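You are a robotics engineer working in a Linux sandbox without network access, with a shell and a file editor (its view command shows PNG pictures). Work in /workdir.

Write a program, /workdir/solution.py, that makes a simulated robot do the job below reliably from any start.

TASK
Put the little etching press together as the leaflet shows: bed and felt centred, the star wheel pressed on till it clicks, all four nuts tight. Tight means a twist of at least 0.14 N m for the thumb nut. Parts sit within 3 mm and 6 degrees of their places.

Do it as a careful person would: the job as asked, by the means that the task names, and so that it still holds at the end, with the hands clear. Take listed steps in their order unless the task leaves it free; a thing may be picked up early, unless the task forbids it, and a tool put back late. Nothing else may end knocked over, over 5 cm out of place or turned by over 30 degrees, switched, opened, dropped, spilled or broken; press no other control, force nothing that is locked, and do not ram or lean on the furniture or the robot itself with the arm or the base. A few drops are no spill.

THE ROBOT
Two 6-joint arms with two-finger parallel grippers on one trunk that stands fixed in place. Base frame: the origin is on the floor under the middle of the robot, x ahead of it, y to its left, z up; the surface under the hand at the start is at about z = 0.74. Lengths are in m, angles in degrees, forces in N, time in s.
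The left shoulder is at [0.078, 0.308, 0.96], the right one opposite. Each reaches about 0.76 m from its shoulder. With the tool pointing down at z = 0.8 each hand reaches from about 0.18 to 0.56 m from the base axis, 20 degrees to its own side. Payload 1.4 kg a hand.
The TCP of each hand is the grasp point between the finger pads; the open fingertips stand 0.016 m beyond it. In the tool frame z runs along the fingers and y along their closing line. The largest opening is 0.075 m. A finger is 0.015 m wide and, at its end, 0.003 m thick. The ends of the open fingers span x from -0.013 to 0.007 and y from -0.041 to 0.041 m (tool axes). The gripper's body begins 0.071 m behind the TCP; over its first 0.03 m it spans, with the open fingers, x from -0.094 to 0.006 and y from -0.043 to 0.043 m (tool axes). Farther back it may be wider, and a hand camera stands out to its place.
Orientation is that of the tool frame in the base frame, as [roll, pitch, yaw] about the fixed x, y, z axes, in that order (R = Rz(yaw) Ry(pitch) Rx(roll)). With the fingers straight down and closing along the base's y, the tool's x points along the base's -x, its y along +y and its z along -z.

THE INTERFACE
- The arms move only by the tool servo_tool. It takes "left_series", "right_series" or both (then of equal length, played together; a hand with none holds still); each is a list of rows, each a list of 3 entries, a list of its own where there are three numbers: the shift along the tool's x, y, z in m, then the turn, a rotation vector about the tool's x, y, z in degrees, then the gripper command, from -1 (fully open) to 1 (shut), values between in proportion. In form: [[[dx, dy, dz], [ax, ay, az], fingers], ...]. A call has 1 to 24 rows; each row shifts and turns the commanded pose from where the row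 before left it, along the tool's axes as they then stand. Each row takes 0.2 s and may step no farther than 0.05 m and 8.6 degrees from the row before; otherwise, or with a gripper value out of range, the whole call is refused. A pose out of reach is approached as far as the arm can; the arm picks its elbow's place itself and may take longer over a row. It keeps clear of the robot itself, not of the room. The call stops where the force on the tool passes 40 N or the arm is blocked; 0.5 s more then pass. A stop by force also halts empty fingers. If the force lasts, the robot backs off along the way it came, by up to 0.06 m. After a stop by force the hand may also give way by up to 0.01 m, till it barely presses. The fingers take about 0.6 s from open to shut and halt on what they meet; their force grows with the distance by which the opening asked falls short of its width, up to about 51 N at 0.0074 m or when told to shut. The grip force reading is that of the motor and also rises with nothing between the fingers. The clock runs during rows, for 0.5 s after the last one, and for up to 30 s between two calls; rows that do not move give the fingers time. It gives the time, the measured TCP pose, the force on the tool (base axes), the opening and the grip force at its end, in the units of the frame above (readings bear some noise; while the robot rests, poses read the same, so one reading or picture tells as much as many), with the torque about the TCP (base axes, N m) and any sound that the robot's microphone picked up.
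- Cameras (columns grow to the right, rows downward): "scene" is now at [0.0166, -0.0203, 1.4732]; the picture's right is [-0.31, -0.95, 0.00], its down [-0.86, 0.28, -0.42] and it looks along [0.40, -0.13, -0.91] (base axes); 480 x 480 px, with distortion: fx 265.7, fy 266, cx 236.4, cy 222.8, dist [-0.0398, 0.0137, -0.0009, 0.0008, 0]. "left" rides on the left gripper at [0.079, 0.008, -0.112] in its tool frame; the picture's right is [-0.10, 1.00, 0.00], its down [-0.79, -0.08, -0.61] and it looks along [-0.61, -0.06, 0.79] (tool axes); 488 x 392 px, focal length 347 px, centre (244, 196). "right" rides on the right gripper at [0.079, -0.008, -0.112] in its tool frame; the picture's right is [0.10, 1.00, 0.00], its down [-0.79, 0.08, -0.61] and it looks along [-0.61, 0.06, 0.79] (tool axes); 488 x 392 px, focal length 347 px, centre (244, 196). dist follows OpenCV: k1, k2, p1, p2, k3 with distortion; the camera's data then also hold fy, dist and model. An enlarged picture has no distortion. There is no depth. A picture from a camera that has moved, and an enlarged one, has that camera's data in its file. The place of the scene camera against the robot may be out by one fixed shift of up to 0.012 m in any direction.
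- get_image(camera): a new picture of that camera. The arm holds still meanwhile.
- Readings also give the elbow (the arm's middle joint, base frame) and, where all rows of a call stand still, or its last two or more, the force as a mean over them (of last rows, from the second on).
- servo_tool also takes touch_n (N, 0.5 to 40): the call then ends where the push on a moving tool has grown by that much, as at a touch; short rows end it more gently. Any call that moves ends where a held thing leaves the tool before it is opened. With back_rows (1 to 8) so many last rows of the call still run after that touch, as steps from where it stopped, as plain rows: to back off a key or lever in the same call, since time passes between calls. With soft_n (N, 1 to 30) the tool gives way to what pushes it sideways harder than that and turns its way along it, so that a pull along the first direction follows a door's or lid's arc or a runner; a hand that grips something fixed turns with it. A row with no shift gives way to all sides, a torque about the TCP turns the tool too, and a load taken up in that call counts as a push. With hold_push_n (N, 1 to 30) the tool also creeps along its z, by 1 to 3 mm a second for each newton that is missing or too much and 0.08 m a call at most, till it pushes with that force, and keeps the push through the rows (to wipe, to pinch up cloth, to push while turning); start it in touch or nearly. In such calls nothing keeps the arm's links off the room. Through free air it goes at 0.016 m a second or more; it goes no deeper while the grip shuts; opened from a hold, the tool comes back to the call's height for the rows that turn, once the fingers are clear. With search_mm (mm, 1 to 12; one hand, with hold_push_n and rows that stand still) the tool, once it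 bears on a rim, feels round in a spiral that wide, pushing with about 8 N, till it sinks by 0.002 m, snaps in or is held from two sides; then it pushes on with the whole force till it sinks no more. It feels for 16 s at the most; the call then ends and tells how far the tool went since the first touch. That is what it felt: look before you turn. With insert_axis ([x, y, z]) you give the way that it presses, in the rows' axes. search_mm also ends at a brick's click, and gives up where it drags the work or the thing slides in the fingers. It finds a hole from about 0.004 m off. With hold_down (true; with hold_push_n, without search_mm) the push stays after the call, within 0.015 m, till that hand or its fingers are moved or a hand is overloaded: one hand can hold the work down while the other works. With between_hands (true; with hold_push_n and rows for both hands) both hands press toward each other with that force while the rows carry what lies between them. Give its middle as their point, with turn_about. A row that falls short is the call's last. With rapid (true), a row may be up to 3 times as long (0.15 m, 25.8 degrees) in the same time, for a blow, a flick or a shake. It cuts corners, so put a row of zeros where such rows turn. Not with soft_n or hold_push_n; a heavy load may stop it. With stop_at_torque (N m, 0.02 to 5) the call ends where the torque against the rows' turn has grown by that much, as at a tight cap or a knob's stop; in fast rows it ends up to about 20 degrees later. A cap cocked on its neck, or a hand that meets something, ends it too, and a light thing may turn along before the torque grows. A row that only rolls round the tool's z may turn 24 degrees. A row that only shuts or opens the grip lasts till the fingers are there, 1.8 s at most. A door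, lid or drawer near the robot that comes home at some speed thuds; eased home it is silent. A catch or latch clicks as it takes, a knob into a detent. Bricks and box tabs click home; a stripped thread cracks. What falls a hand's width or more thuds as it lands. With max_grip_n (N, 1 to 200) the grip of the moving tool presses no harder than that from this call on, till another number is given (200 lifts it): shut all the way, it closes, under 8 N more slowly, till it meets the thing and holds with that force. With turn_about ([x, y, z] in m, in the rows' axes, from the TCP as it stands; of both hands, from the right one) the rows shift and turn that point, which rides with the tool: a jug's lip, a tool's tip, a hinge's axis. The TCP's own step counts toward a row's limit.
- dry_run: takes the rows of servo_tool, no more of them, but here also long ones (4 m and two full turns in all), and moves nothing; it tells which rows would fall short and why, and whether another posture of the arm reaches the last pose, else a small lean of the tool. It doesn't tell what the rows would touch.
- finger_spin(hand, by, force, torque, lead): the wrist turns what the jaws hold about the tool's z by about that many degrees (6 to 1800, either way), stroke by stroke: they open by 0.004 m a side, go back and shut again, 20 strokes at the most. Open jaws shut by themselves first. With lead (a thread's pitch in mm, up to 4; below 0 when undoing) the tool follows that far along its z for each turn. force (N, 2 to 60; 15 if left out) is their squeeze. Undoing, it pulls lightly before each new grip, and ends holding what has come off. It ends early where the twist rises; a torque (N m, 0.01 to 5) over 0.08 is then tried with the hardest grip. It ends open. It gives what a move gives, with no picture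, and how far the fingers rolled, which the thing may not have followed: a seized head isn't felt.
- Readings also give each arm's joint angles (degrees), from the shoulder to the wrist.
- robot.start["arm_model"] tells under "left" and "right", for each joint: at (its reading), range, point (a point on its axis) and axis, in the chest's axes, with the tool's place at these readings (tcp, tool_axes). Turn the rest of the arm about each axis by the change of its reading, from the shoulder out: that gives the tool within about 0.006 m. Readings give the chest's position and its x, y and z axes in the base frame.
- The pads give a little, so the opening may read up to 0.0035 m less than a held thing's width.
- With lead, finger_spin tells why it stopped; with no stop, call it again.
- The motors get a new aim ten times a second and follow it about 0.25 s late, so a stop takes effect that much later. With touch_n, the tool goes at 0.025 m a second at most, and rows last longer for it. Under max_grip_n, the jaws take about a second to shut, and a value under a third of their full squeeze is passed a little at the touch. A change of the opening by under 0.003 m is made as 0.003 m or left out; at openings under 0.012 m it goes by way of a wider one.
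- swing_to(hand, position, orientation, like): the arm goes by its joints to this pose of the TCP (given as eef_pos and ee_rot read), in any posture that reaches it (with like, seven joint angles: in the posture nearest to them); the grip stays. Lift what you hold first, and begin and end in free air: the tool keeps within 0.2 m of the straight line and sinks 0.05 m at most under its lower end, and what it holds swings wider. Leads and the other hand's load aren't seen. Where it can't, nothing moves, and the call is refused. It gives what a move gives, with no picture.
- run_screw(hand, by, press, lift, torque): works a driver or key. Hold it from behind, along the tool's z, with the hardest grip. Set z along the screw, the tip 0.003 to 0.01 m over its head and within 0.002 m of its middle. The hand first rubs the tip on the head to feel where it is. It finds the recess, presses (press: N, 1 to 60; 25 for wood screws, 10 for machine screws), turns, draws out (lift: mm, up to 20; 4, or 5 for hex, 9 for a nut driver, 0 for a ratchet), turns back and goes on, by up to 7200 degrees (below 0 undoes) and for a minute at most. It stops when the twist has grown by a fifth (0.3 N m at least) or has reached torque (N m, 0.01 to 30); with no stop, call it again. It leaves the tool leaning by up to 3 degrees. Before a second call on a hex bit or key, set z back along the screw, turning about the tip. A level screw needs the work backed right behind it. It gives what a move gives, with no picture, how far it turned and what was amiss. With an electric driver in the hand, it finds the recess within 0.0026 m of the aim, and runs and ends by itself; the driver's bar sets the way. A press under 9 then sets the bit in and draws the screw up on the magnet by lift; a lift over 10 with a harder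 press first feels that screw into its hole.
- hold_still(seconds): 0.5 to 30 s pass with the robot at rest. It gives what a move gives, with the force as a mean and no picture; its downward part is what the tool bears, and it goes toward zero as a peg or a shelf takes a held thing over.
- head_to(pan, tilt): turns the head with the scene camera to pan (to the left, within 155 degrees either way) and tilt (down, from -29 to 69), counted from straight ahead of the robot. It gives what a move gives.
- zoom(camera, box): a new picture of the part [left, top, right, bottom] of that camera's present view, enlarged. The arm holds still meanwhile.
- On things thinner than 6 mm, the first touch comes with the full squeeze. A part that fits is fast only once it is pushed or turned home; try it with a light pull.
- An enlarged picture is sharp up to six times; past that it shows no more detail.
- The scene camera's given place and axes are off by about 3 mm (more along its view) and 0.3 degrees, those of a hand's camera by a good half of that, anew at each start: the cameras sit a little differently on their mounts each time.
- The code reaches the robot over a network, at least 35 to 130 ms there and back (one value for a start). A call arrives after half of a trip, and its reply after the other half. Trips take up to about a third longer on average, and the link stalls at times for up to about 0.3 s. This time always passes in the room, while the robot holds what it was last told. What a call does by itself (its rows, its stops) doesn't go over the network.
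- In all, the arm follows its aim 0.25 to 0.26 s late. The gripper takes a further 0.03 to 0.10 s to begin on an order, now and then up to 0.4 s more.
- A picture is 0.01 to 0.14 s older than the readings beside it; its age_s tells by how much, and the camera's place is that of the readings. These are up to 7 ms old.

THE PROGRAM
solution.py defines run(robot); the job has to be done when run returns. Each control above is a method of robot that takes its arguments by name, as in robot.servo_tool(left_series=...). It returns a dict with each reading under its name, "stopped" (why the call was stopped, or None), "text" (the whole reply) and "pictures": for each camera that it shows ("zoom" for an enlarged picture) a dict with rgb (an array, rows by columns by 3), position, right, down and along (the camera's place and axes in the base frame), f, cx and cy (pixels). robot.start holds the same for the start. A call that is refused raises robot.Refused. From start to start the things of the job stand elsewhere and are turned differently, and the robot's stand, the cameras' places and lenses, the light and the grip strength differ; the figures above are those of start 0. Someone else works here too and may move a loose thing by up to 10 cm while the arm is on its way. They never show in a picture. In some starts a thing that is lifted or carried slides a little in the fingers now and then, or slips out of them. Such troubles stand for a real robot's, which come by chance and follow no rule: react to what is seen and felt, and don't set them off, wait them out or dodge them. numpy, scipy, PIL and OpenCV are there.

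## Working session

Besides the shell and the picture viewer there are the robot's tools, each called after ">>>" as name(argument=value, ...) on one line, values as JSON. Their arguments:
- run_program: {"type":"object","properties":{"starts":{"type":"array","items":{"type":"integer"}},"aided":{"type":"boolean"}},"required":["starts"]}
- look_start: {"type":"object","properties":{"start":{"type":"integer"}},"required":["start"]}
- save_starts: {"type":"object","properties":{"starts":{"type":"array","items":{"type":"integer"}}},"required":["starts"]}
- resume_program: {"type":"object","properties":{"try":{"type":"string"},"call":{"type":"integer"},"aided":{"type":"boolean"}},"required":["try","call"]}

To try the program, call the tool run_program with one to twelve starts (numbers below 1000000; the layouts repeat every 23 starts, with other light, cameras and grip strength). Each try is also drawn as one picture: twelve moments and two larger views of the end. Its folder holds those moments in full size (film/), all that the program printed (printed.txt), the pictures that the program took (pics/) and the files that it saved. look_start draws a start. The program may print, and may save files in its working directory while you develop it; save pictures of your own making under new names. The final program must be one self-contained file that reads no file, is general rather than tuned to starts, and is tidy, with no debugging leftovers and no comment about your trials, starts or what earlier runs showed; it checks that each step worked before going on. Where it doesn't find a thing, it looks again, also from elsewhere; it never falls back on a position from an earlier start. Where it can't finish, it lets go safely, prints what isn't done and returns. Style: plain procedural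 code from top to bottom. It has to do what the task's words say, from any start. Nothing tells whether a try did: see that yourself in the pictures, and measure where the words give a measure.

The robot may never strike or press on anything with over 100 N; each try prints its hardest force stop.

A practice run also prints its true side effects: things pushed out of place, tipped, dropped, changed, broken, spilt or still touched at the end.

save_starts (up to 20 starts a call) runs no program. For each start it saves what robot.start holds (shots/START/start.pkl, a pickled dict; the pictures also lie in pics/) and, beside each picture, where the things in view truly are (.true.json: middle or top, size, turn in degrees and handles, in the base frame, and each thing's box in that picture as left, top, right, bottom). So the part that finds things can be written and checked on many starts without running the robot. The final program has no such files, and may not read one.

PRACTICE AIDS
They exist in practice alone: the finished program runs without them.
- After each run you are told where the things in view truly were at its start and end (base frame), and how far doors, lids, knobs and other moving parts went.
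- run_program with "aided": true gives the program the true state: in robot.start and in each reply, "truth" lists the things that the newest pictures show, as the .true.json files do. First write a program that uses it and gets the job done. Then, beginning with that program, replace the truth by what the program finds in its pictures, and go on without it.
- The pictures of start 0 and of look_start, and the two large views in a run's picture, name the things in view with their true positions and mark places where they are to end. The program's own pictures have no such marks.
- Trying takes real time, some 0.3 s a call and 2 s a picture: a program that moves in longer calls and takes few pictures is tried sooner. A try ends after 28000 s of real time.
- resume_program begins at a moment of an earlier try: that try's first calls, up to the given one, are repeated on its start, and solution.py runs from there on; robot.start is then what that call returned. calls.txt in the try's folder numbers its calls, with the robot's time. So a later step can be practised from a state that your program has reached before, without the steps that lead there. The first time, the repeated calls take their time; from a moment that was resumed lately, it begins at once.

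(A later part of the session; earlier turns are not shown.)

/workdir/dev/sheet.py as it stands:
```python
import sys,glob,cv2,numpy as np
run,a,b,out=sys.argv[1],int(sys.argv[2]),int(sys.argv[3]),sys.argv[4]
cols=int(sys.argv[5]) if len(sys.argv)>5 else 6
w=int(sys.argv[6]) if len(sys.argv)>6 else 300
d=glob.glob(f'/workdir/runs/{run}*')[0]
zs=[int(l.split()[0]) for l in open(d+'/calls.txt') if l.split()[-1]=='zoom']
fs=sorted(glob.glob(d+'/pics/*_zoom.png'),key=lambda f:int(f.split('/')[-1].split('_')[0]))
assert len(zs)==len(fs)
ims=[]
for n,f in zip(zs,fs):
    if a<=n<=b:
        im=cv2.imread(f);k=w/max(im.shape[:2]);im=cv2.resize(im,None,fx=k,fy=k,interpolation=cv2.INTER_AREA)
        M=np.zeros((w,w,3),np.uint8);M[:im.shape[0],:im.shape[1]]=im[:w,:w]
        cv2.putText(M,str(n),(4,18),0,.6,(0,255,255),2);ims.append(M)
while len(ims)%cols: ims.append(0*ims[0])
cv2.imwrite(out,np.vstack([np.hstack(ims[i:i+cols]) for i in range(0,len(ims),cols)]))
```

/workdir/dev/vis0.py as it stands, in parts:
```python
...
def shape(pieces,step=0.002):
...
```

```bash
cd /workdir; grep -n "LAYER_PLAY\|LAYERS" src/* | head -40; cat src/85*
```

```text
src/20_parts.py:12:LAYERS = ('bed', 'felt')
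src/50_vision.py:7:LAYER_PLAY = np.array([3, 1, 0.2, 0.2, 0.12, 0.7])
src/50_vision.py:250:    if part.seated and part.kind in ROLLERS + LAYERS:
src/50_vision.py:251:        return 1.5 * (ROLLER_PLAY if part.kind in ROLLERS else LAYER_PLAY)
src/50_vision.py:274:        likely = moved.surprise < 3.5 or part.kind in LAYERS or not part.seated
src/55_find.py:88:                   for part in world.parts if part.seated and part.kind in LAYERS]
src/65_survey.py:87:    points, views = apply(where(part), part.shape.probes[ends | (part.kind not in LAYERS)]), []
src/70_grasp.py:26:    if kind in LAYERS:
src/70_grasp.py:49:            if kind in LAYERS and depth == 15:
src/85_seat.py:45:    kinds = ('cheek', 'drive', 'bridge') + LAYERS * (part.kind in LAYERS)
src/85_seat.py:216:    if part.kind in LAYERS:
src/85_seat.py:218:        restart(part, B @ nudge(true_seat(part.kind, seat), -miss * [1, 1, 0, 0, 0, 1]), LAYER_PLAY, holder)
src/85_seat.py:233:        restart(part, where(world.base) @ seat, LAYER_PLAY if part.kind in LAYERS else six(1.5, 2), world.base)
src/85_seat.py:282:        if kind in LAYERS:
src/88_centre.py:10:    return [part for kind in LAYERS for part in parts_of(kind) if part.seated]
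src/88_centre.py:21:    loosen(bed, 1.3 * LAYER_PLAY)
src/88_centre.py:22:    loosen(felt, 0.3 * LAYER_PLAY)
src/88_centre.py:68:    moving = layers()[:1 + LAYERS.index(push.part.kind)]
src/88_centre.py:70:        loosen(layer, share * np.maximum(LAYER_PLAY, 3 * np.abs(push.effect)))
src/90_job.py:19:        loosen(bed, LAYER_PLAY)
src/90_job.py:50:    left += [f'the {kind} is not in the middle' for kind, off in zip(LAYERS, off_centre()) if norm(off) > 3]


# ---------------------------------------------------------------- bringing parts to their seats

def true_seat(kind, seat):
    """A seat, shifted sideways as far as the parts that form it are seen to be off their own places."""
    offsets = []
    for host in mounted():
        if (kind, host.kind) == ('felt', 'bed'):
            return shift(spot(host.T) * X) @ seat
        if (kind, host.kind) == ('wheel', 'drive'):
            offsets.append(spot(host.T, -70 * Y) - spot(SEATS['drive'][0], -70 * Y))
        elif kind in ('drive', 'top', 'block') and host.kind == 'cheek' and spot(host.T)[1] * spot(seat)[1] > -500:
            offsets.append(spot(host.T, 112 * Z) - spot(SEATS['cheek'][host.number], 112 * Z))
    return shift(np.mean(offsets or [0 * Z], axis=0).clip(-1.5, 1.5) * (way_out(kind) == 0)) @ seat


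def seat_miss(part, seat):
    """The step from where a part is to its seat, in the base's axes."""
    T, seat = inverse(where(world.base)) @ where(part), true_seat(part.kind, seat)
    miss = between(nearest_twin(part.kind, T, seat), seat)
    if part.kind in ROLLERS + ('nut', 'wheel'):
        miss[5 if part.kind == 'nut' else 4] = 0
    return miss


def height_over(part, seat):
    return -seat_miss(part, seat)[:3] @ way_out(part.kind)


def off_line(part, seat):
    """How far a part is to the side of the line along which it goes to its seat."""
    return norm(np.cross(seat_miss(part, seat)[:3], way_out(part.kind)))


def over_seat(arm, seat, height):
    """The pose of the tool that holds its load so far out from a seat."""
    kind = arm.load.kind
    return where(world.base) @ shift(height * way_out(kind)) @ true_seat(kind, seat) @ inverse(arm.load.T)


def measure(part, seat, cameras):
    """Look at a part, its seat and the press around that; say whether the part was seen."""
    points = np.concatenate([apply(T, part.shape.corners) for T in (where(part), where(world.base) @ seat)])
    kinds = ('cheek', 'drive', 'bridge') + LAYERS * (part.kind in LAYERS)
    near = [neighbour for neighbour in mounted() if neighbour is not part and neighbour.kind in kinds]
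    bodies, seen = [world.base] + near + [part], []
    for camera in cameras:
        before = inverse(where(cameras[0])) @ where(world.base)
        seen += look(camera, bodies, points, 25)
        moved = norm(between(before, inverse(where(cameras[0])) @ where(world.base))[:3])
        if camera is not cameras[0] and moved > 1.5:
            seen += look(cameras[0], bodies, points, 25)
    B = where(world.base)
    for bridge in near:
        if bridge.kind == 'bridge' and not sits(bridge, bridge.number):
            # It cannot have left its rods, so other edges have been taken for its own.
            restart(bridge, B @ SEATS['bridge'][bridge.number], six(0.7, 1.5), world.base)
    if world.base not in seen and world.base.last.amount > 60 and seek_base(surroundings([B])):
        if norm(between(B, where(world.base))) > 6:
            raise Trouble('the base has been moved')
    return part in seen


def second_look(arm, part, seat):
    """Have an empty hand look at a part and its seat from the side; say whether the part was seen."""
    if not go_to_see(arm, part):
        return False
    seen = measure(part, seat, [arm.camera])
    park(arm)
    return seen


def line_up(arm, seat, aside, height):
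    """Bring the load, by sight, to so far out from a seat that is moved by aside."""
    part = arm.load
    run_up = plan_run_up(arm, arm.tool, where(world.base)[:3, :3] @ way_out(part.kind))
    arrive(arm, over_seat(arm, aside @ seat, height + 6), run_up)
    measure(part, seat, [arm.camera, world.scene])
    for attempt in range(5):
        arrive(arm, over_seat(arm, aside @ seat, height), run_up)
        if not attempt:
            measure(part, seat, [arm.camera, world.scene])
        if off_line(part, aside @ seat) < 0.6 + 0.15 * attempt and abs(height_over(part, seat) - height) < 2.5:
            return


def push_in(arm, push, **options):
    """Push the load toward its seat with a force."""
    axis = arm.tool[:3, :3].T @ where(world.base)[:3, :3] @ -way_out(arm.load.kind)
    return servo([(arm, [arm.aim] * 10)], hold_push_n=push, insert_axis=axis.tolist(), **options)


def after_contact(arm, seat):
    """See how far out from its seat the load is, now that it may have been pushed about."""
    unsettle(arm)
    loosen(arm.load, six(0.3, 0.5))
    measure(arm.load, seat, [arm.camera, world.scene])
    return height_over(arm.load, seat)


def slanted(seat, side, over, share=1.0):
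    """The move that lowers the end of a roller on one side (1, -1 or 0 for neither) and shifts it so far to that side."""
    return shift(spot(seat) + over * side * Y) @ turn(X, -6 * share * side) @ shift(-spot(seat))


def tuck_poses(arm, plan, aside, side):
    """The way of a roller into its narrow gap: low end first, then against that side so that the high end clears."""
    stages = [(-1.3, -4.5, 1), (4, -4.5, 1), (3.5, -8, 0.85), (1.5, -12, 0.3), (0, -15, 0)]
    entry = ENTRY[arm.load.kind]
    return [over_seat(arm, aside @ slanted(plan.seat, side, over, share) @ plan.seat, max(entry + height, plan.drop))
            for over, height, share in stages]


def low_sides(arm, plan):
    """The sides on which the end of a roller can go in first, the better one first."""
    def room(side):
        tools = np.array(tuck_poses(arm, plan, np.eye(4), side))
        clear = room_along(arm, solve(arm, tools), 9, False).min()
        return min(leeway(arm, tools).min(), leeway(arm, lifted(tools[0], 18)), clear)

    return sorted((side for side in SIGNS if room(side) > 1.5), key=room, reverse=True) or [0]


def enter(arm, plan, aside, side):
    """Line the load up and bring it a short way into the press; False if it is caught there."""
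    part, entry = arm.load, ENTRY[arm.load.kind]
    if part.kind not in ROLLERS:
        line_up(arm, plan.seat, aside, entry + 3.5)
        return not feel_toward(arm, over_seat(arm, aside @ plan.seat, max(entry - 13, plan.drop or -2.5)), 1.6)
    line_up(arm, plan.seat, aside @ slanted(plan.seat, side, -1.3), entry + 6)
    creep(arm, tuck_poses(arm, plan, aside, side))
    return after_contact(arm, plan.seat) < max(entry - 9, plan.drop + 1.5) and abs(seat_miss(part, plan.seat)[3]) < 4.5


def lower(arm, plan, aside, side, searching):
    """Move the load on until it is near enough to its seat to be let go; False if it gets stuck."""
    kind, end = arm.load.kind, plan.drop or -2.5
    stuck = not enter(arm, plan, aside, side)
    if stuck and kind in ROLLERS:
        return False
    if not stuck and ENTRY[kind] - 13 > end:
        stuck = feel_toward(arm, over_seat(arm, plan.seat, end), 5, 14)
    reached = np.inf
    while (height := after_contact(arm, plan.seat)) > plan.drop + (2 if stuck else 2.5 if kind == 'block' else 3.5):
        if height > reached - 2:
            return False
        reached = height
        if stuck and (height > ENTRY[kind] - 5 or kind == 'block'):
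            if not searching or off_line(arm.load, plan.seat) > 4 or norm(seat_miss(arm.load, plan.seat)[3:]) > 8:
                return False
            push_in(arm, 8, search_mm=7)
            if off_line(arm.load, plan.seat) > 7:
                return False
        stuck = feel_toward(arm, over_seat(arm, plan.seat, end), 3, 14)
    return True


def lay_true(arm, plan):
    """Lift the bed or the felt a little and lay it down anew, until it is in the middle."""
    aside = np.zeros(3)
    for count in range(5):
        if norm(seat_miss(arm.load, plan.seat)[:2] * [0.6, 1]) < 0.8 + 0.1 * count:
            return
        seat = shift(aside) @ plan.seat
        creep(arm, [lifted(arm.tool, 7), over_seat(arm, seat, plan.drop + 9), over_seat(arm, seat, plan.drop or -0.5)])
        after_contact(arm, plan.seat)
        aside += seat_miss(arm.load, plan.seat)[:3] * [0.7, 0.5, 0]


def insert(arm, plan):
    """Bring the load into its seat, after each failure a little to another side; return the plan that worked."""
    part, entry, out = arm.load, ENTRY[arm.load.kind], way_out(arm.load.kind)
    near, far = circle(0 * Z, out, 1.3, 5)[0][[0, 2, 4, 1, 3]], circle(0 * Z, out, 2.2, 6)[0][[0, 3, 1, 4, 2, 5]]
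    unseen = 0
    for attempt, aside in enumerate([0 * Z] * (1 + (part.kind in ROLLERS + ('wheel',))) + [*near, 0 * Z, *far]):
        travel(arm, over_seat(arm, plan.seat, entry + 18))
        seen = measure(part, plan.seat, [arm.camera])
        if attempt in (1, 7) or not seen:
            seen |= second_look(other(arm), part, plan.seat)
        unseen = 0 if seen else unseen + 1
        if unseen > 1:
            raise Trouble(f'the {part.kind} is not seen in the fingers')
        sides = low_sides(arm, plan) if part.kind in ROLLERS else [0]
        searching = attempt >= dict(wheel=2, block=2).get(part.kind, 7)
        if lower(arm, plan, shift(aside), sides[attempt % len(sides)], searching):
            if part.kind != 'nut' or start_thread(arm, plan.number):
                return plan
        slide(arm, over_seat(arm, plan.seat, entry + 10), 5)
        unsettle(arm)
        plan = seat_plan(arm, part, plan.number, inverse(part.T), arm.width)
        if not plan:
            raise Trouble(f'the {part.kind} has turned too far in the fingers')
    raise Trouble(f'the {part.kind} does not go in')


def sits(part, number):
    """Whether a part is in a seat; a nut, the wheel, the bed or the felt may have some way to go, a roller has play."""
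    seat = SEATS[part.kind][number]
    miss, height = seat_miss(part, seat), height_over(part, seat)
    deep = abs(height) < 2.5 or 0 < height < dict(nut=12, wheel=7).get(part.kind, 0)
    weights = dict(guide=[1, 0.6], drive=[1, 0.6], top=[1, 0.6], bed=[0.2, 1], felt=[0.12, 0.4])
    aside = norm(miss[:2] * weights[part.kind]) if part.kind in weights else off_line(part, seat)
    play = 5 if part.kind == 'nut' and height < 5 else 2.2
    return deep and aside < play and norm(miss[3:]) < dict(bridge=9, nut=9, wheel=6, felt=6).get(part.kind, 4)


def note_seated(part, number):
    """Note that a part sits in a seat: a roller can then be off only along its shaft, and the felt rides on the bed."""
    attach(part, world.base)
    part.seated, part.number = True, number
    B, seat = where(world.base), SEATS[part.kind][number]
    miss = seat_miss(part, seat)
    if part.kind in ROLLERS:
        restart(part, B @ nudge(part.T, miss * [1, 0, 1, 1, 0, 1]), ROLLER_PLAY, world.base)
    if part.kind in LAYERS:
        holder = parts_of('bed')[0] if part.kind == 'felt' else world.base
        restart(part, B @ nudge(true_seat(part.kind, seat), -miss * [1, 1, 0, 0, 0, 1]), LAYER_PLAY, holder)


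def unseat(part):
    attach(part, None)
    part.seated, part.number, part.twists, part.tight = False, None, [], False


def release(arm, plan):
    """Let go of a part at its seat and check that it sits there."""
    part = arm.load
    let_go(arm, world.base)
    withdraw(arm)
    seat = lifted(plan.seat, ENTRY['nut'] - 0.5) if part.kind == 'nut' else plan.seat
    for again in (False, True):
        restart(part, where(world.base) @ seat, LAYER_PLAY if part.kind in LAYERS else six(1.5, 2), world.base)
        part.found = second_look(arm, part, seat) if again else measure(part, seat, [arm.camera, world.scene])
        if part.kind == 'wheel' and world.clicked:
            part.T, part.found = nudge(part.T, seat_miss(part, seat)), True
        if part.found and sits(part, plan.number):
            return note_seated(part, plan.number)
    unseat(part)
    raise Trouble(f'the {part.kind} does not sit right')


def fetch(loose, number):
    """Take one of some loose parts such that it can go to a seat; return the arm and the plan, or None for now."""
    best = Record(cost=np.inf)
    for enough in (12, 60):
        options = [(pick, part) for part in loose for pick in direct_picks(part, number, enough)]
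        for pick, part in sorted(options, key=lambda option: option[0].cost):
            plan = seat_plan(pick.arm, part, number, pick.square, pick.width) if pick.cost < best.cost - 2 else None
            if plan and max(pick.cost, pick.own + plan.cost) < best.cost:
                best = Record(cost=max(pick.cost, pick.own + plan.cost), pick=pick, part=part)
        if best.cost < np.inf or not options:
            break
    if best.cost == np.inf:
        return get_at(loose, shunned_by_base(), where(world.base))
    if take(best.part, best.pick):
        plan = seat_plan(best.pick.arm, best.part, number, inverse(best.part.T), best.pick.width)
        return (best.pick.arm, plan) if plan else stow(best.pick.arm)


def advance(kind):
    """Do the next thing that brings a part of a kind nearer to its seat."""
    find_missing()
    loose = [part for part in loose_parts() if part.kind == kind]
    if not loose:
        for part in parts_of(kind):
            part.sought = False
        world.phantoms = []
        raise Trouble(f'a {kind} is not to be found')
    for part, number in itertools.product(loose, open_seats(kind)):
        if sits(part, number):
            return note_seated(part, number)
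    strays = blockers(where(world.base)[None], kind == 'wheel')
    if strays and strays[0].kind != kind:
        return get_at(strays[:1], shunned_by_base(), where(world.base))
    number = open_seats(kind)[0]
    fetched = fetch(strays[:1] or loose, number)
    if fetched:
        arm, plan = fetched
        world.clicked &= kind != 'wheel'
        plan = insert(arm, plan)
        if kind in LAYERS:
            lay_true(arm, plan)
        if kind == 'wheel':
            attempt(press_home, arm, plan.seat, tries=1)
        release(arm, plan)


def mount(kind):
    """Bring all parts of a kind to their seats."""
    if kind == 'felt':
        mount('bed')
    for _ in range(5 * len(SEATS[kind]) + 5):
        if open_seats(kind):
            advance(kind)
    if open_seats(kind):
        raise Trouble(f'no headway with the {kind}')
    if kind == 'wheel' and not world.clicked:
        press_again(parts_of('wheel')[0])
        if not world.clicked:
            raise Trouble('the wheel does not click')
```

```bash
cd /workdir; python3 - <<'E'
L=[l.split() for l in open('runs/051_start111/calls.txt')]
print(L[:3]); 
print([ (l[0],l[-1]) for l in L if l[-1] not in ('servo_tool','zoom')][:80])
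E
python3 dev/sheet.py 051_start111 1230 1500 /tmp/s.png 8 240; python3 -c "
import cv2;print(cv2.imread('/tmp/s.png').shape)"
```

```text
[['1', '2.2', 's', 'servo_tool'], ['2', '4.6', 's', 'servo_tool'], ['3', '4.7', 's', 'zoom']]
[]
(1440, 1920, 3)
```

View /tmp/s.png

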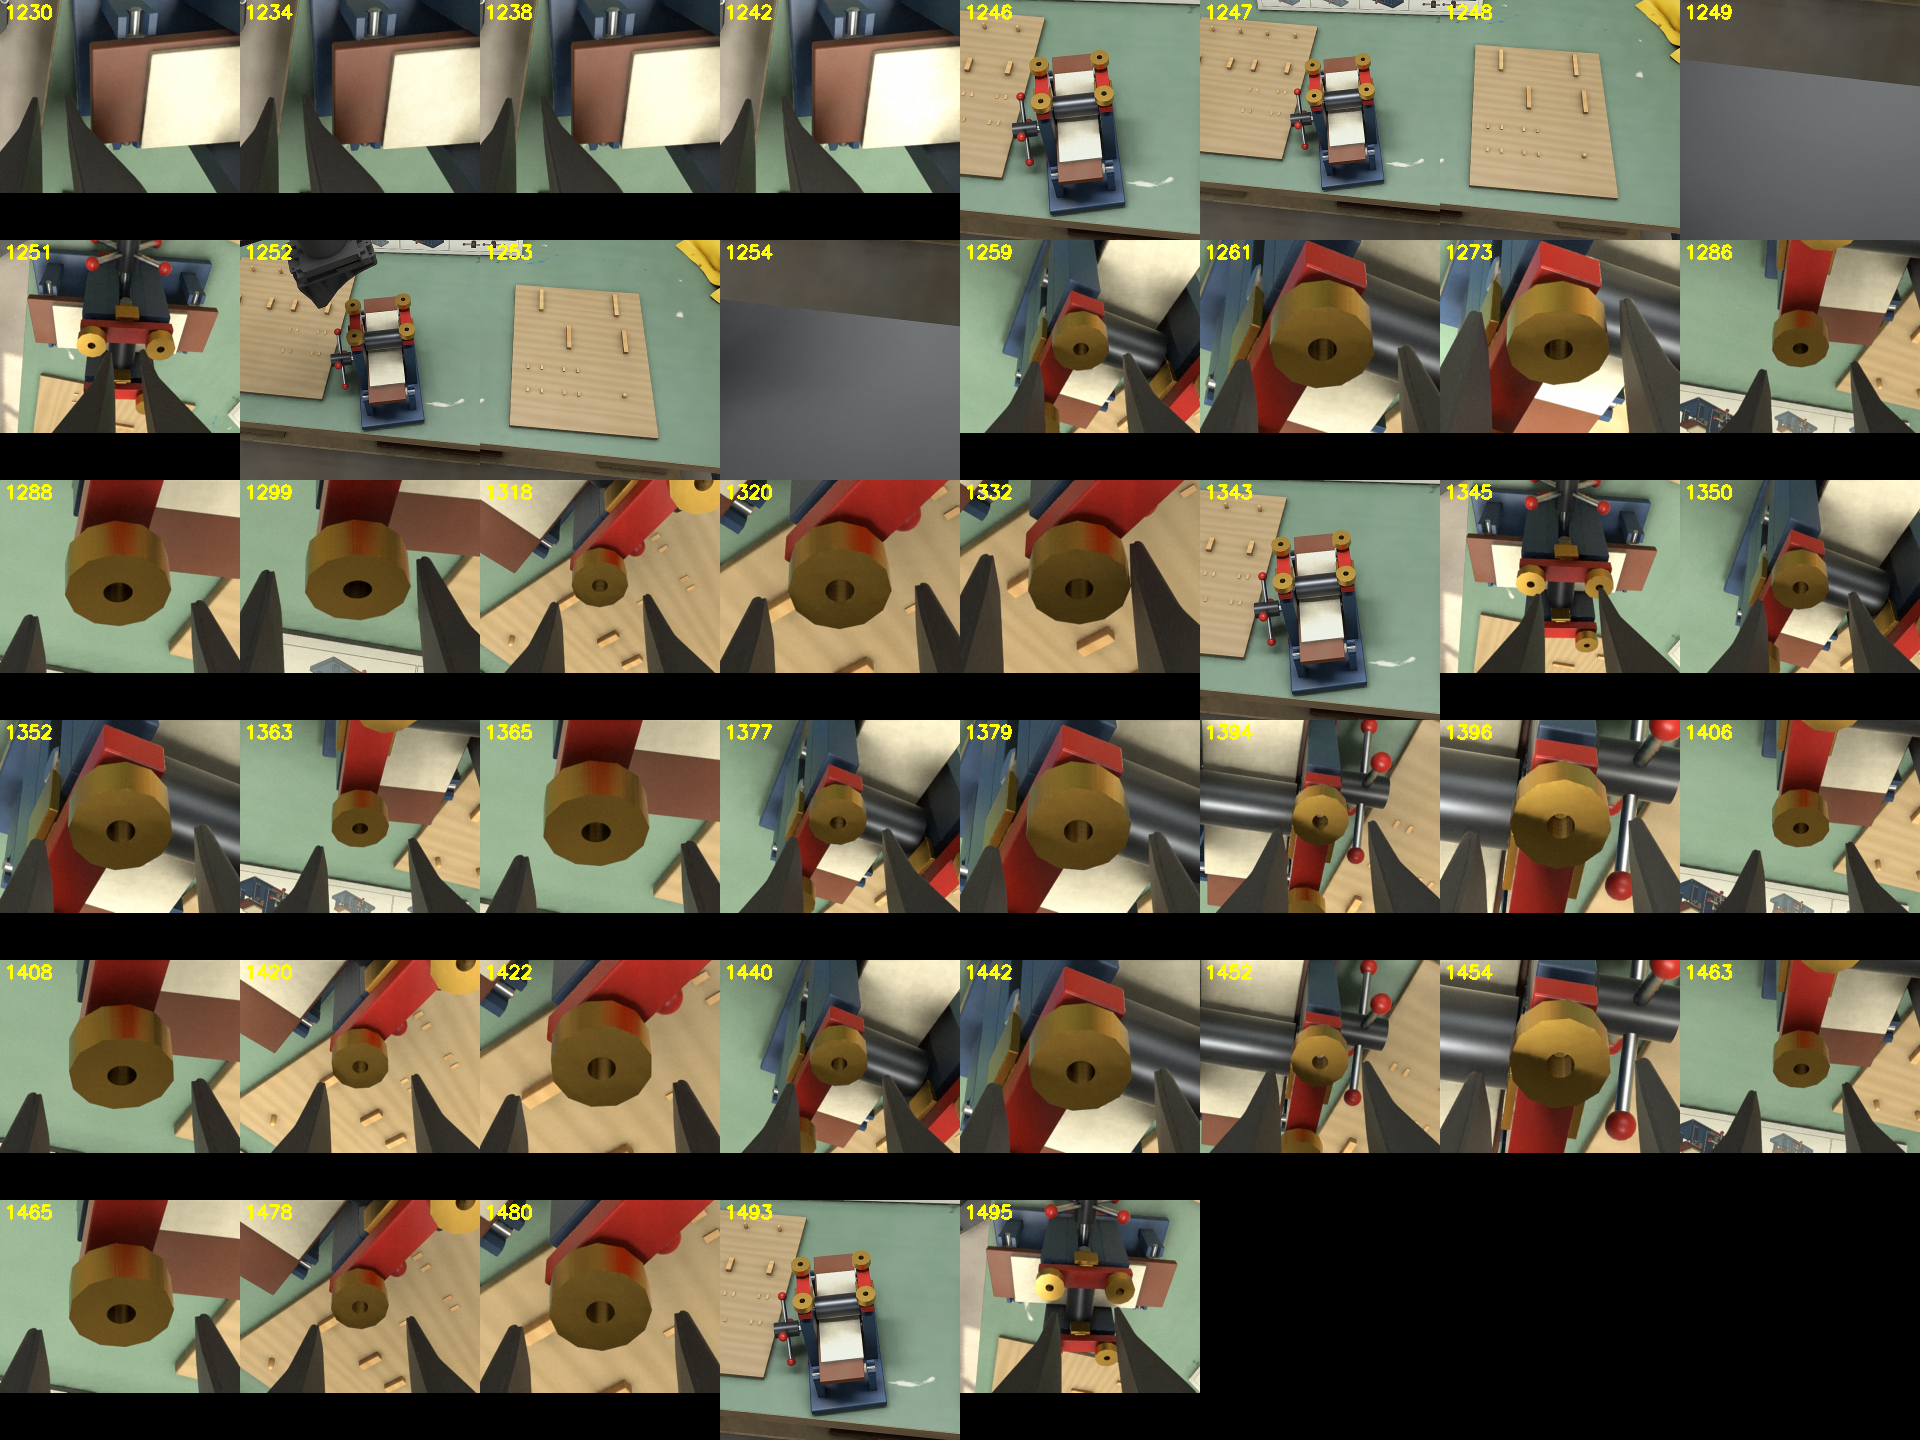

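```bash
cd /workdir; python3 dev/sheet.py 051_start111 330 620 /tmp/s.png 12 160; python3 -c "
import cv2;print(cv2.imread('/tmp/s.png').shape)"
```

```text
(1440, 1920, 3)
```

View /tmp/s.png

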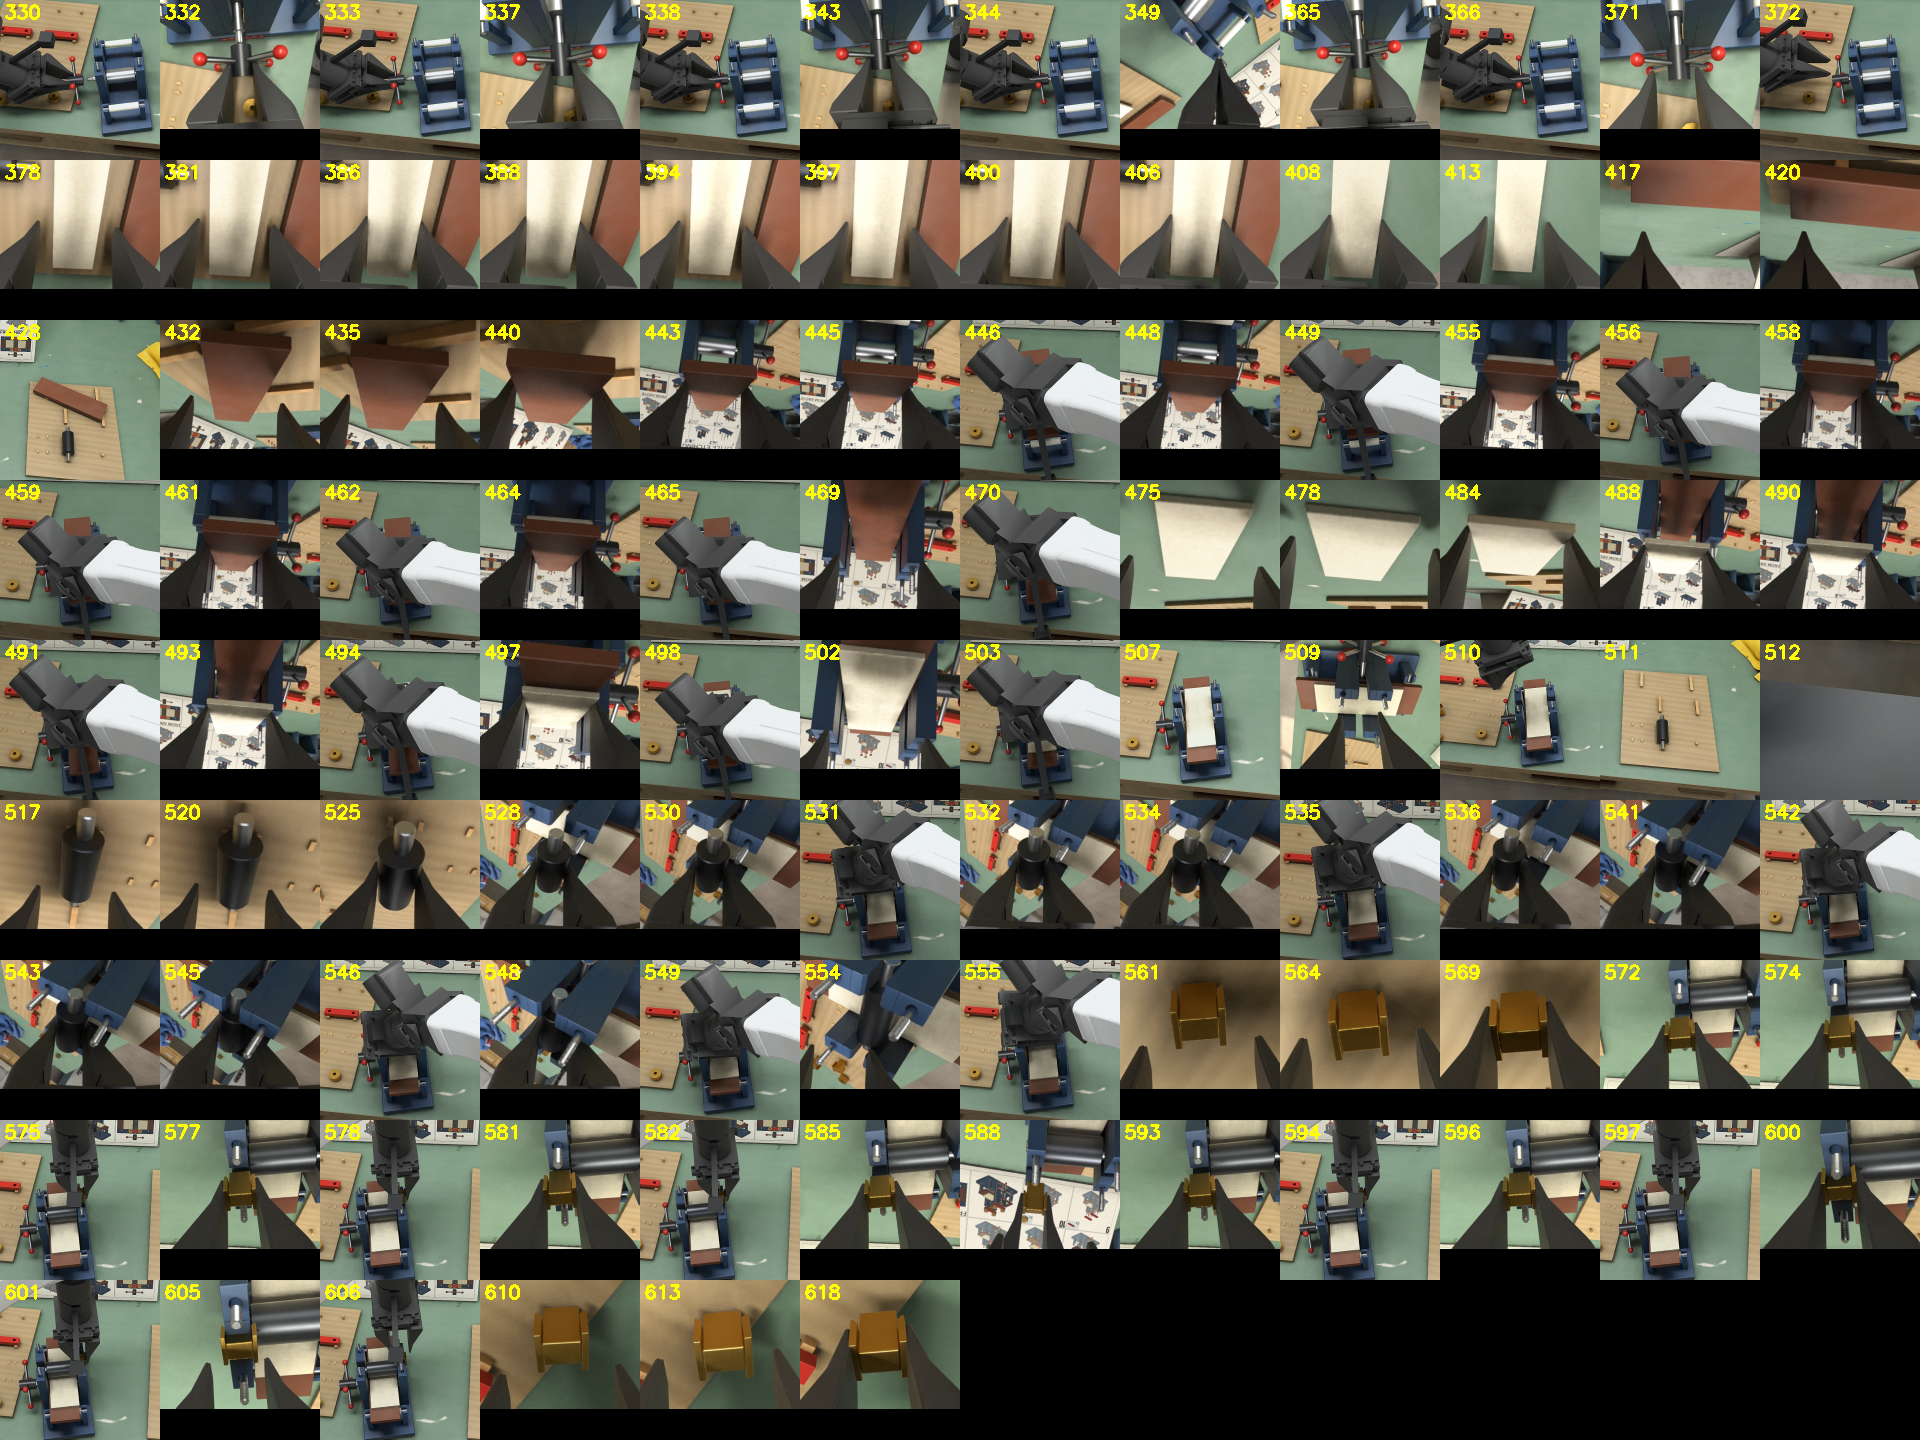

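```bash
cd /workdir; python3 dev/sheet.py 051_start111 1040 1246 /tmp/s2.png 10 190; cat > /tmp/pick.py <<'E'
import sys,glob,cv2,numpy as np
run=sys.argv[1]; calls=[int(x) for x in sys.argv[3:]]
d=glob.glob(f'/workdir/runs/{run}*')[0]
zs=[int(l.split()[0]) for l in open(d+'/calls.txt') if l.split()[-1]=='zoom']
fs=sorted(glob.glob(d+'/pics/*_zoom.png'),key=lambda f:int(f.split('/')[-1].split('_')[0]))
m=dict(zip(zs,fs)); ims=[]
for c in calls:
    im=cv2.imread(m[c]); print(c,m[c],im.shape); k=900/im.shape[1]; im=cv2.resize(im,None,fx=k,fy=k,interpolation=cv2.INTER_CUBIC)
    M=np.zeros((730,900,3),np.uint8); M[:min(730,im.shape[0])]=im[:730]; cv2.putText(M,str(c),(4,28),0,1,(0,255,255),2); ims.append(M)
while len(ims)%2: ims.append(0*ims[0])
cv2.imwrite(sys.argv[2],np.vstack([np.hstack(ims[i:i+2]) for i in range(0,len(ims),2)]))
E
python3 /tmp/pick.py 051_start111 /tmp/p.png 509 1251 1345 1495
```

```text
509 /workdir/runs/051_start111/pics/557_zoom.png (392, 488, 3)
1251 /workdir/runs/051_start111/pics/1317_zoom.png (392, 488, 3)
1345 /workdir/runs/051_start111/pics/1413_zoom.png (392, 488, 3)
1495 /workdir/runs/051_start111/pics/1564_zoom.png (392, 488, 3)
```

View /tmp/p.png

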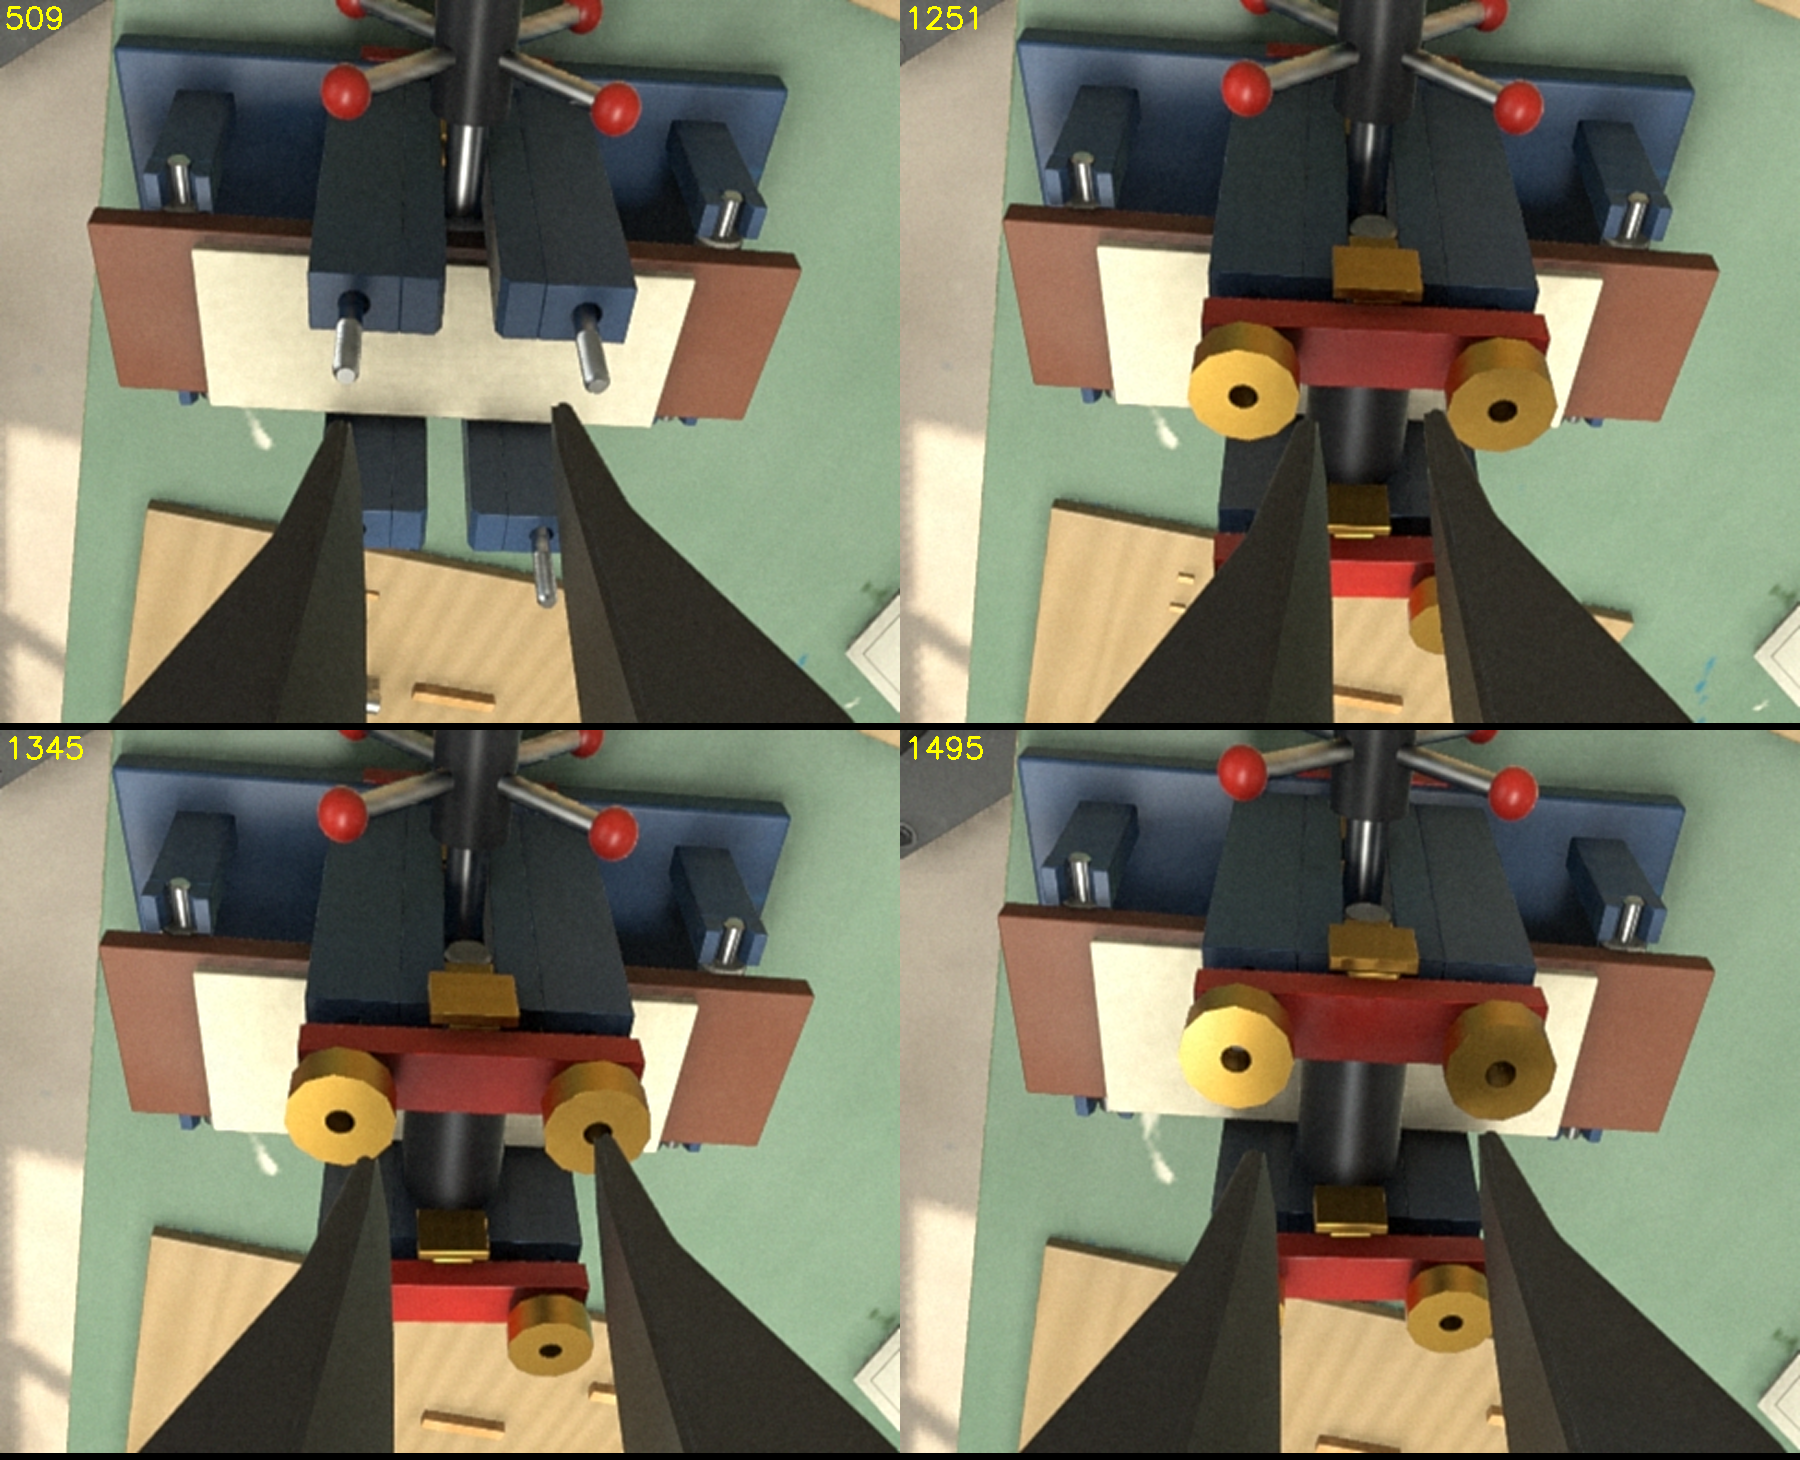

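View /tmp/s2.png

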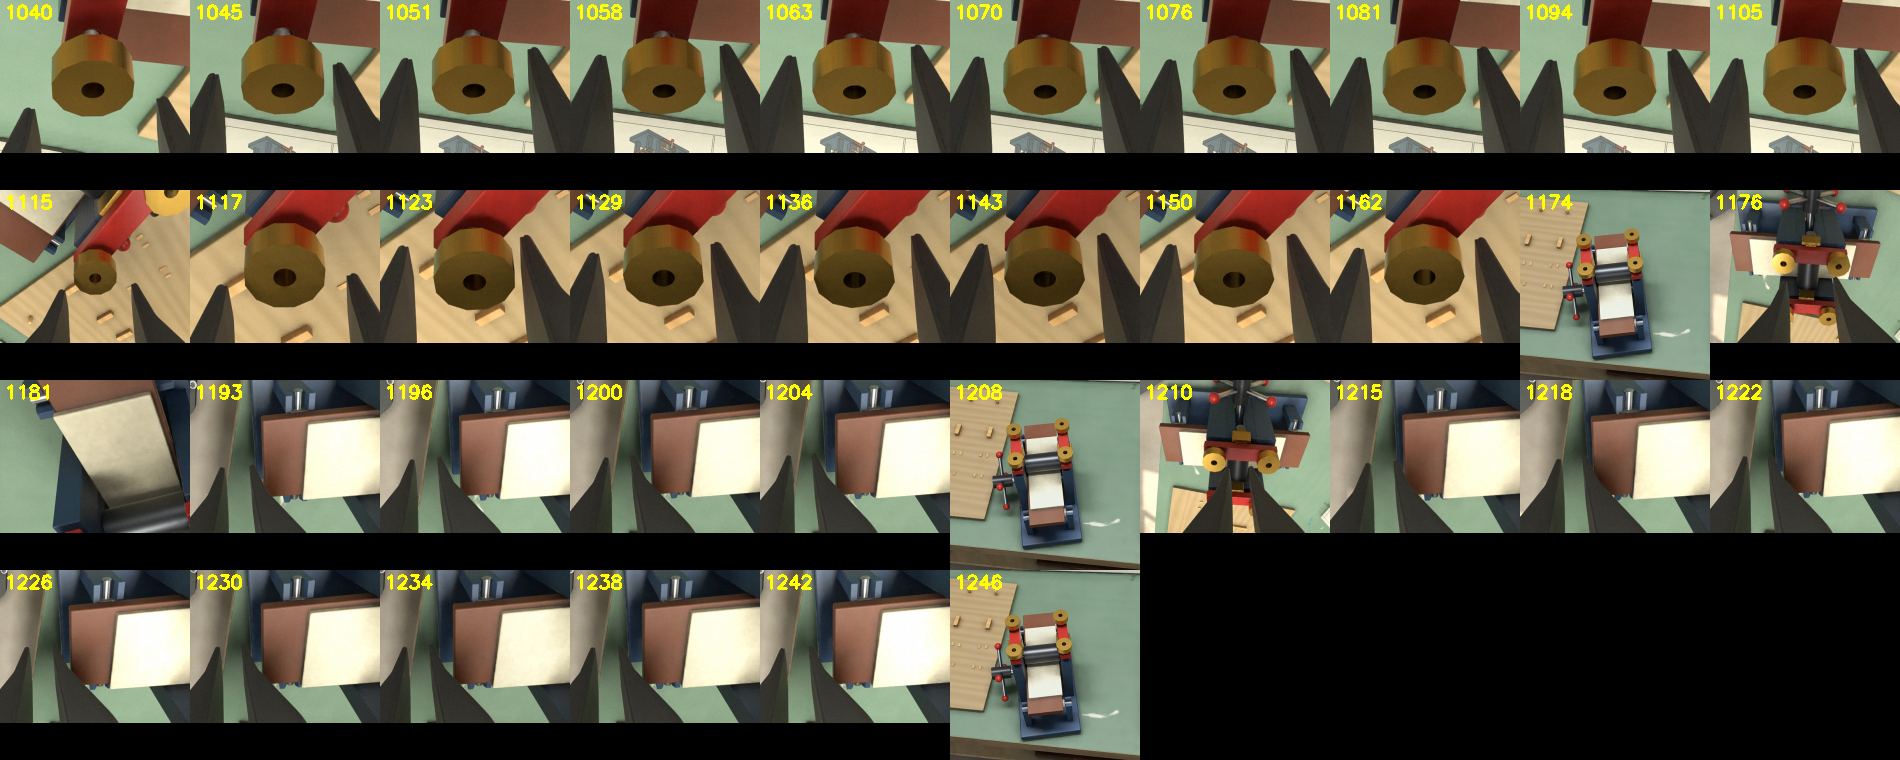

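```bash
cd /workdir; python3 /tmp/pick.py 051_start111 /tmp/p.png 1176 1210 1193 1242; sed -n 1,75p src/20_parts.py | grep -n -i "bed\|felt"; grep -n "'bed'\|'felt'\|bed=\|felt=" src/20_parts.py; sed -n '1170,1250p' runs/051_start111/calls.txt | tr '\n' ';'
```

```text
1176 /workdir/runs/051_start111/pics/1241_zoom.png (392, 488, 3)
1210 /workdir/runs/051_start111/pics/1276_zoom.png (392, 488, 3)
1193 /workdir/runs/051_start111/pics/1258_zoom.png (392, 488, 3)
1242 /workdir/runs/051_start111/pics/1308_zoom.png (392, 488, 3)
12:LAYERS = ('bed', 'felt')
71:    bed=make_shape([box(-100, 100, -28, 28, -5, 5)], 1.5),
72:    felt=make_shape([box(-70, 70, -27, 27, -2.5, 2.5)], 1.5),
12:LAYERS = ('bed', 'felt')
71:    bed=make_shape([box(-100, 100, -28, 28, -5, 5)], 1.5),
72:    felt=make_shape([box(-70, 70, -27, 27, -2.5, 2.5)], 1.5),
89:    bed=[shift([0, 0, 74])],
90:    felt=[shift([0, 0, 81.5])],
1170 2250.7 s servo_tool;1171 2252.3 s servo_tool;1172 2257.9 s servo_tool;1173 2258.9 s servo_tool;1174 2259.0 s zoom;1175 2265.0 s servo_tool;1176 2265.2 s zoom;1177 2272.8 s servo_tool;1178 2274.8 s servo_tool;1179 2280.4 s servo_tool;1180 2281.4 s servo_tool;1181 2281.5 s zoom;1182 2282.8 s servo_tool;1183 2286.6 s servo_tool;1184 2287.6 s servo_tool;1185 2289.8 s servo_tool;1186 2291.3 s servo_tool;1187 2293.4 s servo_tool;1188 2299.0 s servo_tool;1189 2300.0 s servo_tool;1190 2301.0 s servo_tool;1191 2306.6 s servo_tool;1192 2309.4 s servo_tool;1193 2309.5 s zoom;1194 2310.8 s servo_tool;1195 2313.0 s servo_tool;1196 2313.1 s zoom;1197 2315.5 s servo_tool;1198 2317.7 s servo_tool;1199 2318.5 s servo_tool;1200 2318.6 s zoom;1201 2319.8 s servo_tool;1202 2320.6 s servo_tool;1203 2322.2 s servo_tool;1204 2322.3 s zoom;1205 2324.2 s servo_tool;1206 2329.8 s servo_tool;1207 2332.6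 s servo_tool;1208 2332.7 s zoom;1209 2338.5 s servo_tool;1210 2338.6 s zoom;1211 2344.3 s servo_tool;1212 2345.3 s servo_tool;1213 2350.9 s servo_tool;1214 2353.7 s servo_tool;1215 2353.8 s zoom;1216 2355.0 s servo_tool;1217 2357.2 s servo_tool;1218 2357.3 s zoom;1219 2360.1 s servo_tool;1220 2362.4 s servo_tool;1221 2363.2 s servo_tool;1222 2363.3 s zoom;1223 2364.5 s servo_tool;1224 2365.3 s servo_tool;1225 2366.9 s servo_tool;1226 2367.0 s zoom;1227 2368.3 s servo_tool;1228 2369.1 s servo_tool;1229 2371.0 s servo_tool;1230 2371.1 s zoom;1231 2372.3 s servo_tool;1232 2373.7 s servo_tool;1233 2375.9 s servo_tool;1234 2376.0 s zoom;1235 2377.2 s servo_tool;1236 2378.5 s servo_tool;1237 2380.9 s servo_tool;1238 2381.0 s zoom;1239 2382.2 s servo_tool;1240 2383.6 s servo_tool;1241 2386.0 s servo_tool;1242 2386.1 s zoom;1243 2388.0 s servo_tool;1244 2393.8 s servo_tool;1245 2396.8 s servo_tool;1246 2396.9 s zoom;1247 2398.2 s zoom;1248 2398.3 s zoom;1249 2398.4 s zoom;1250 2404.5 s servo_tool;
```

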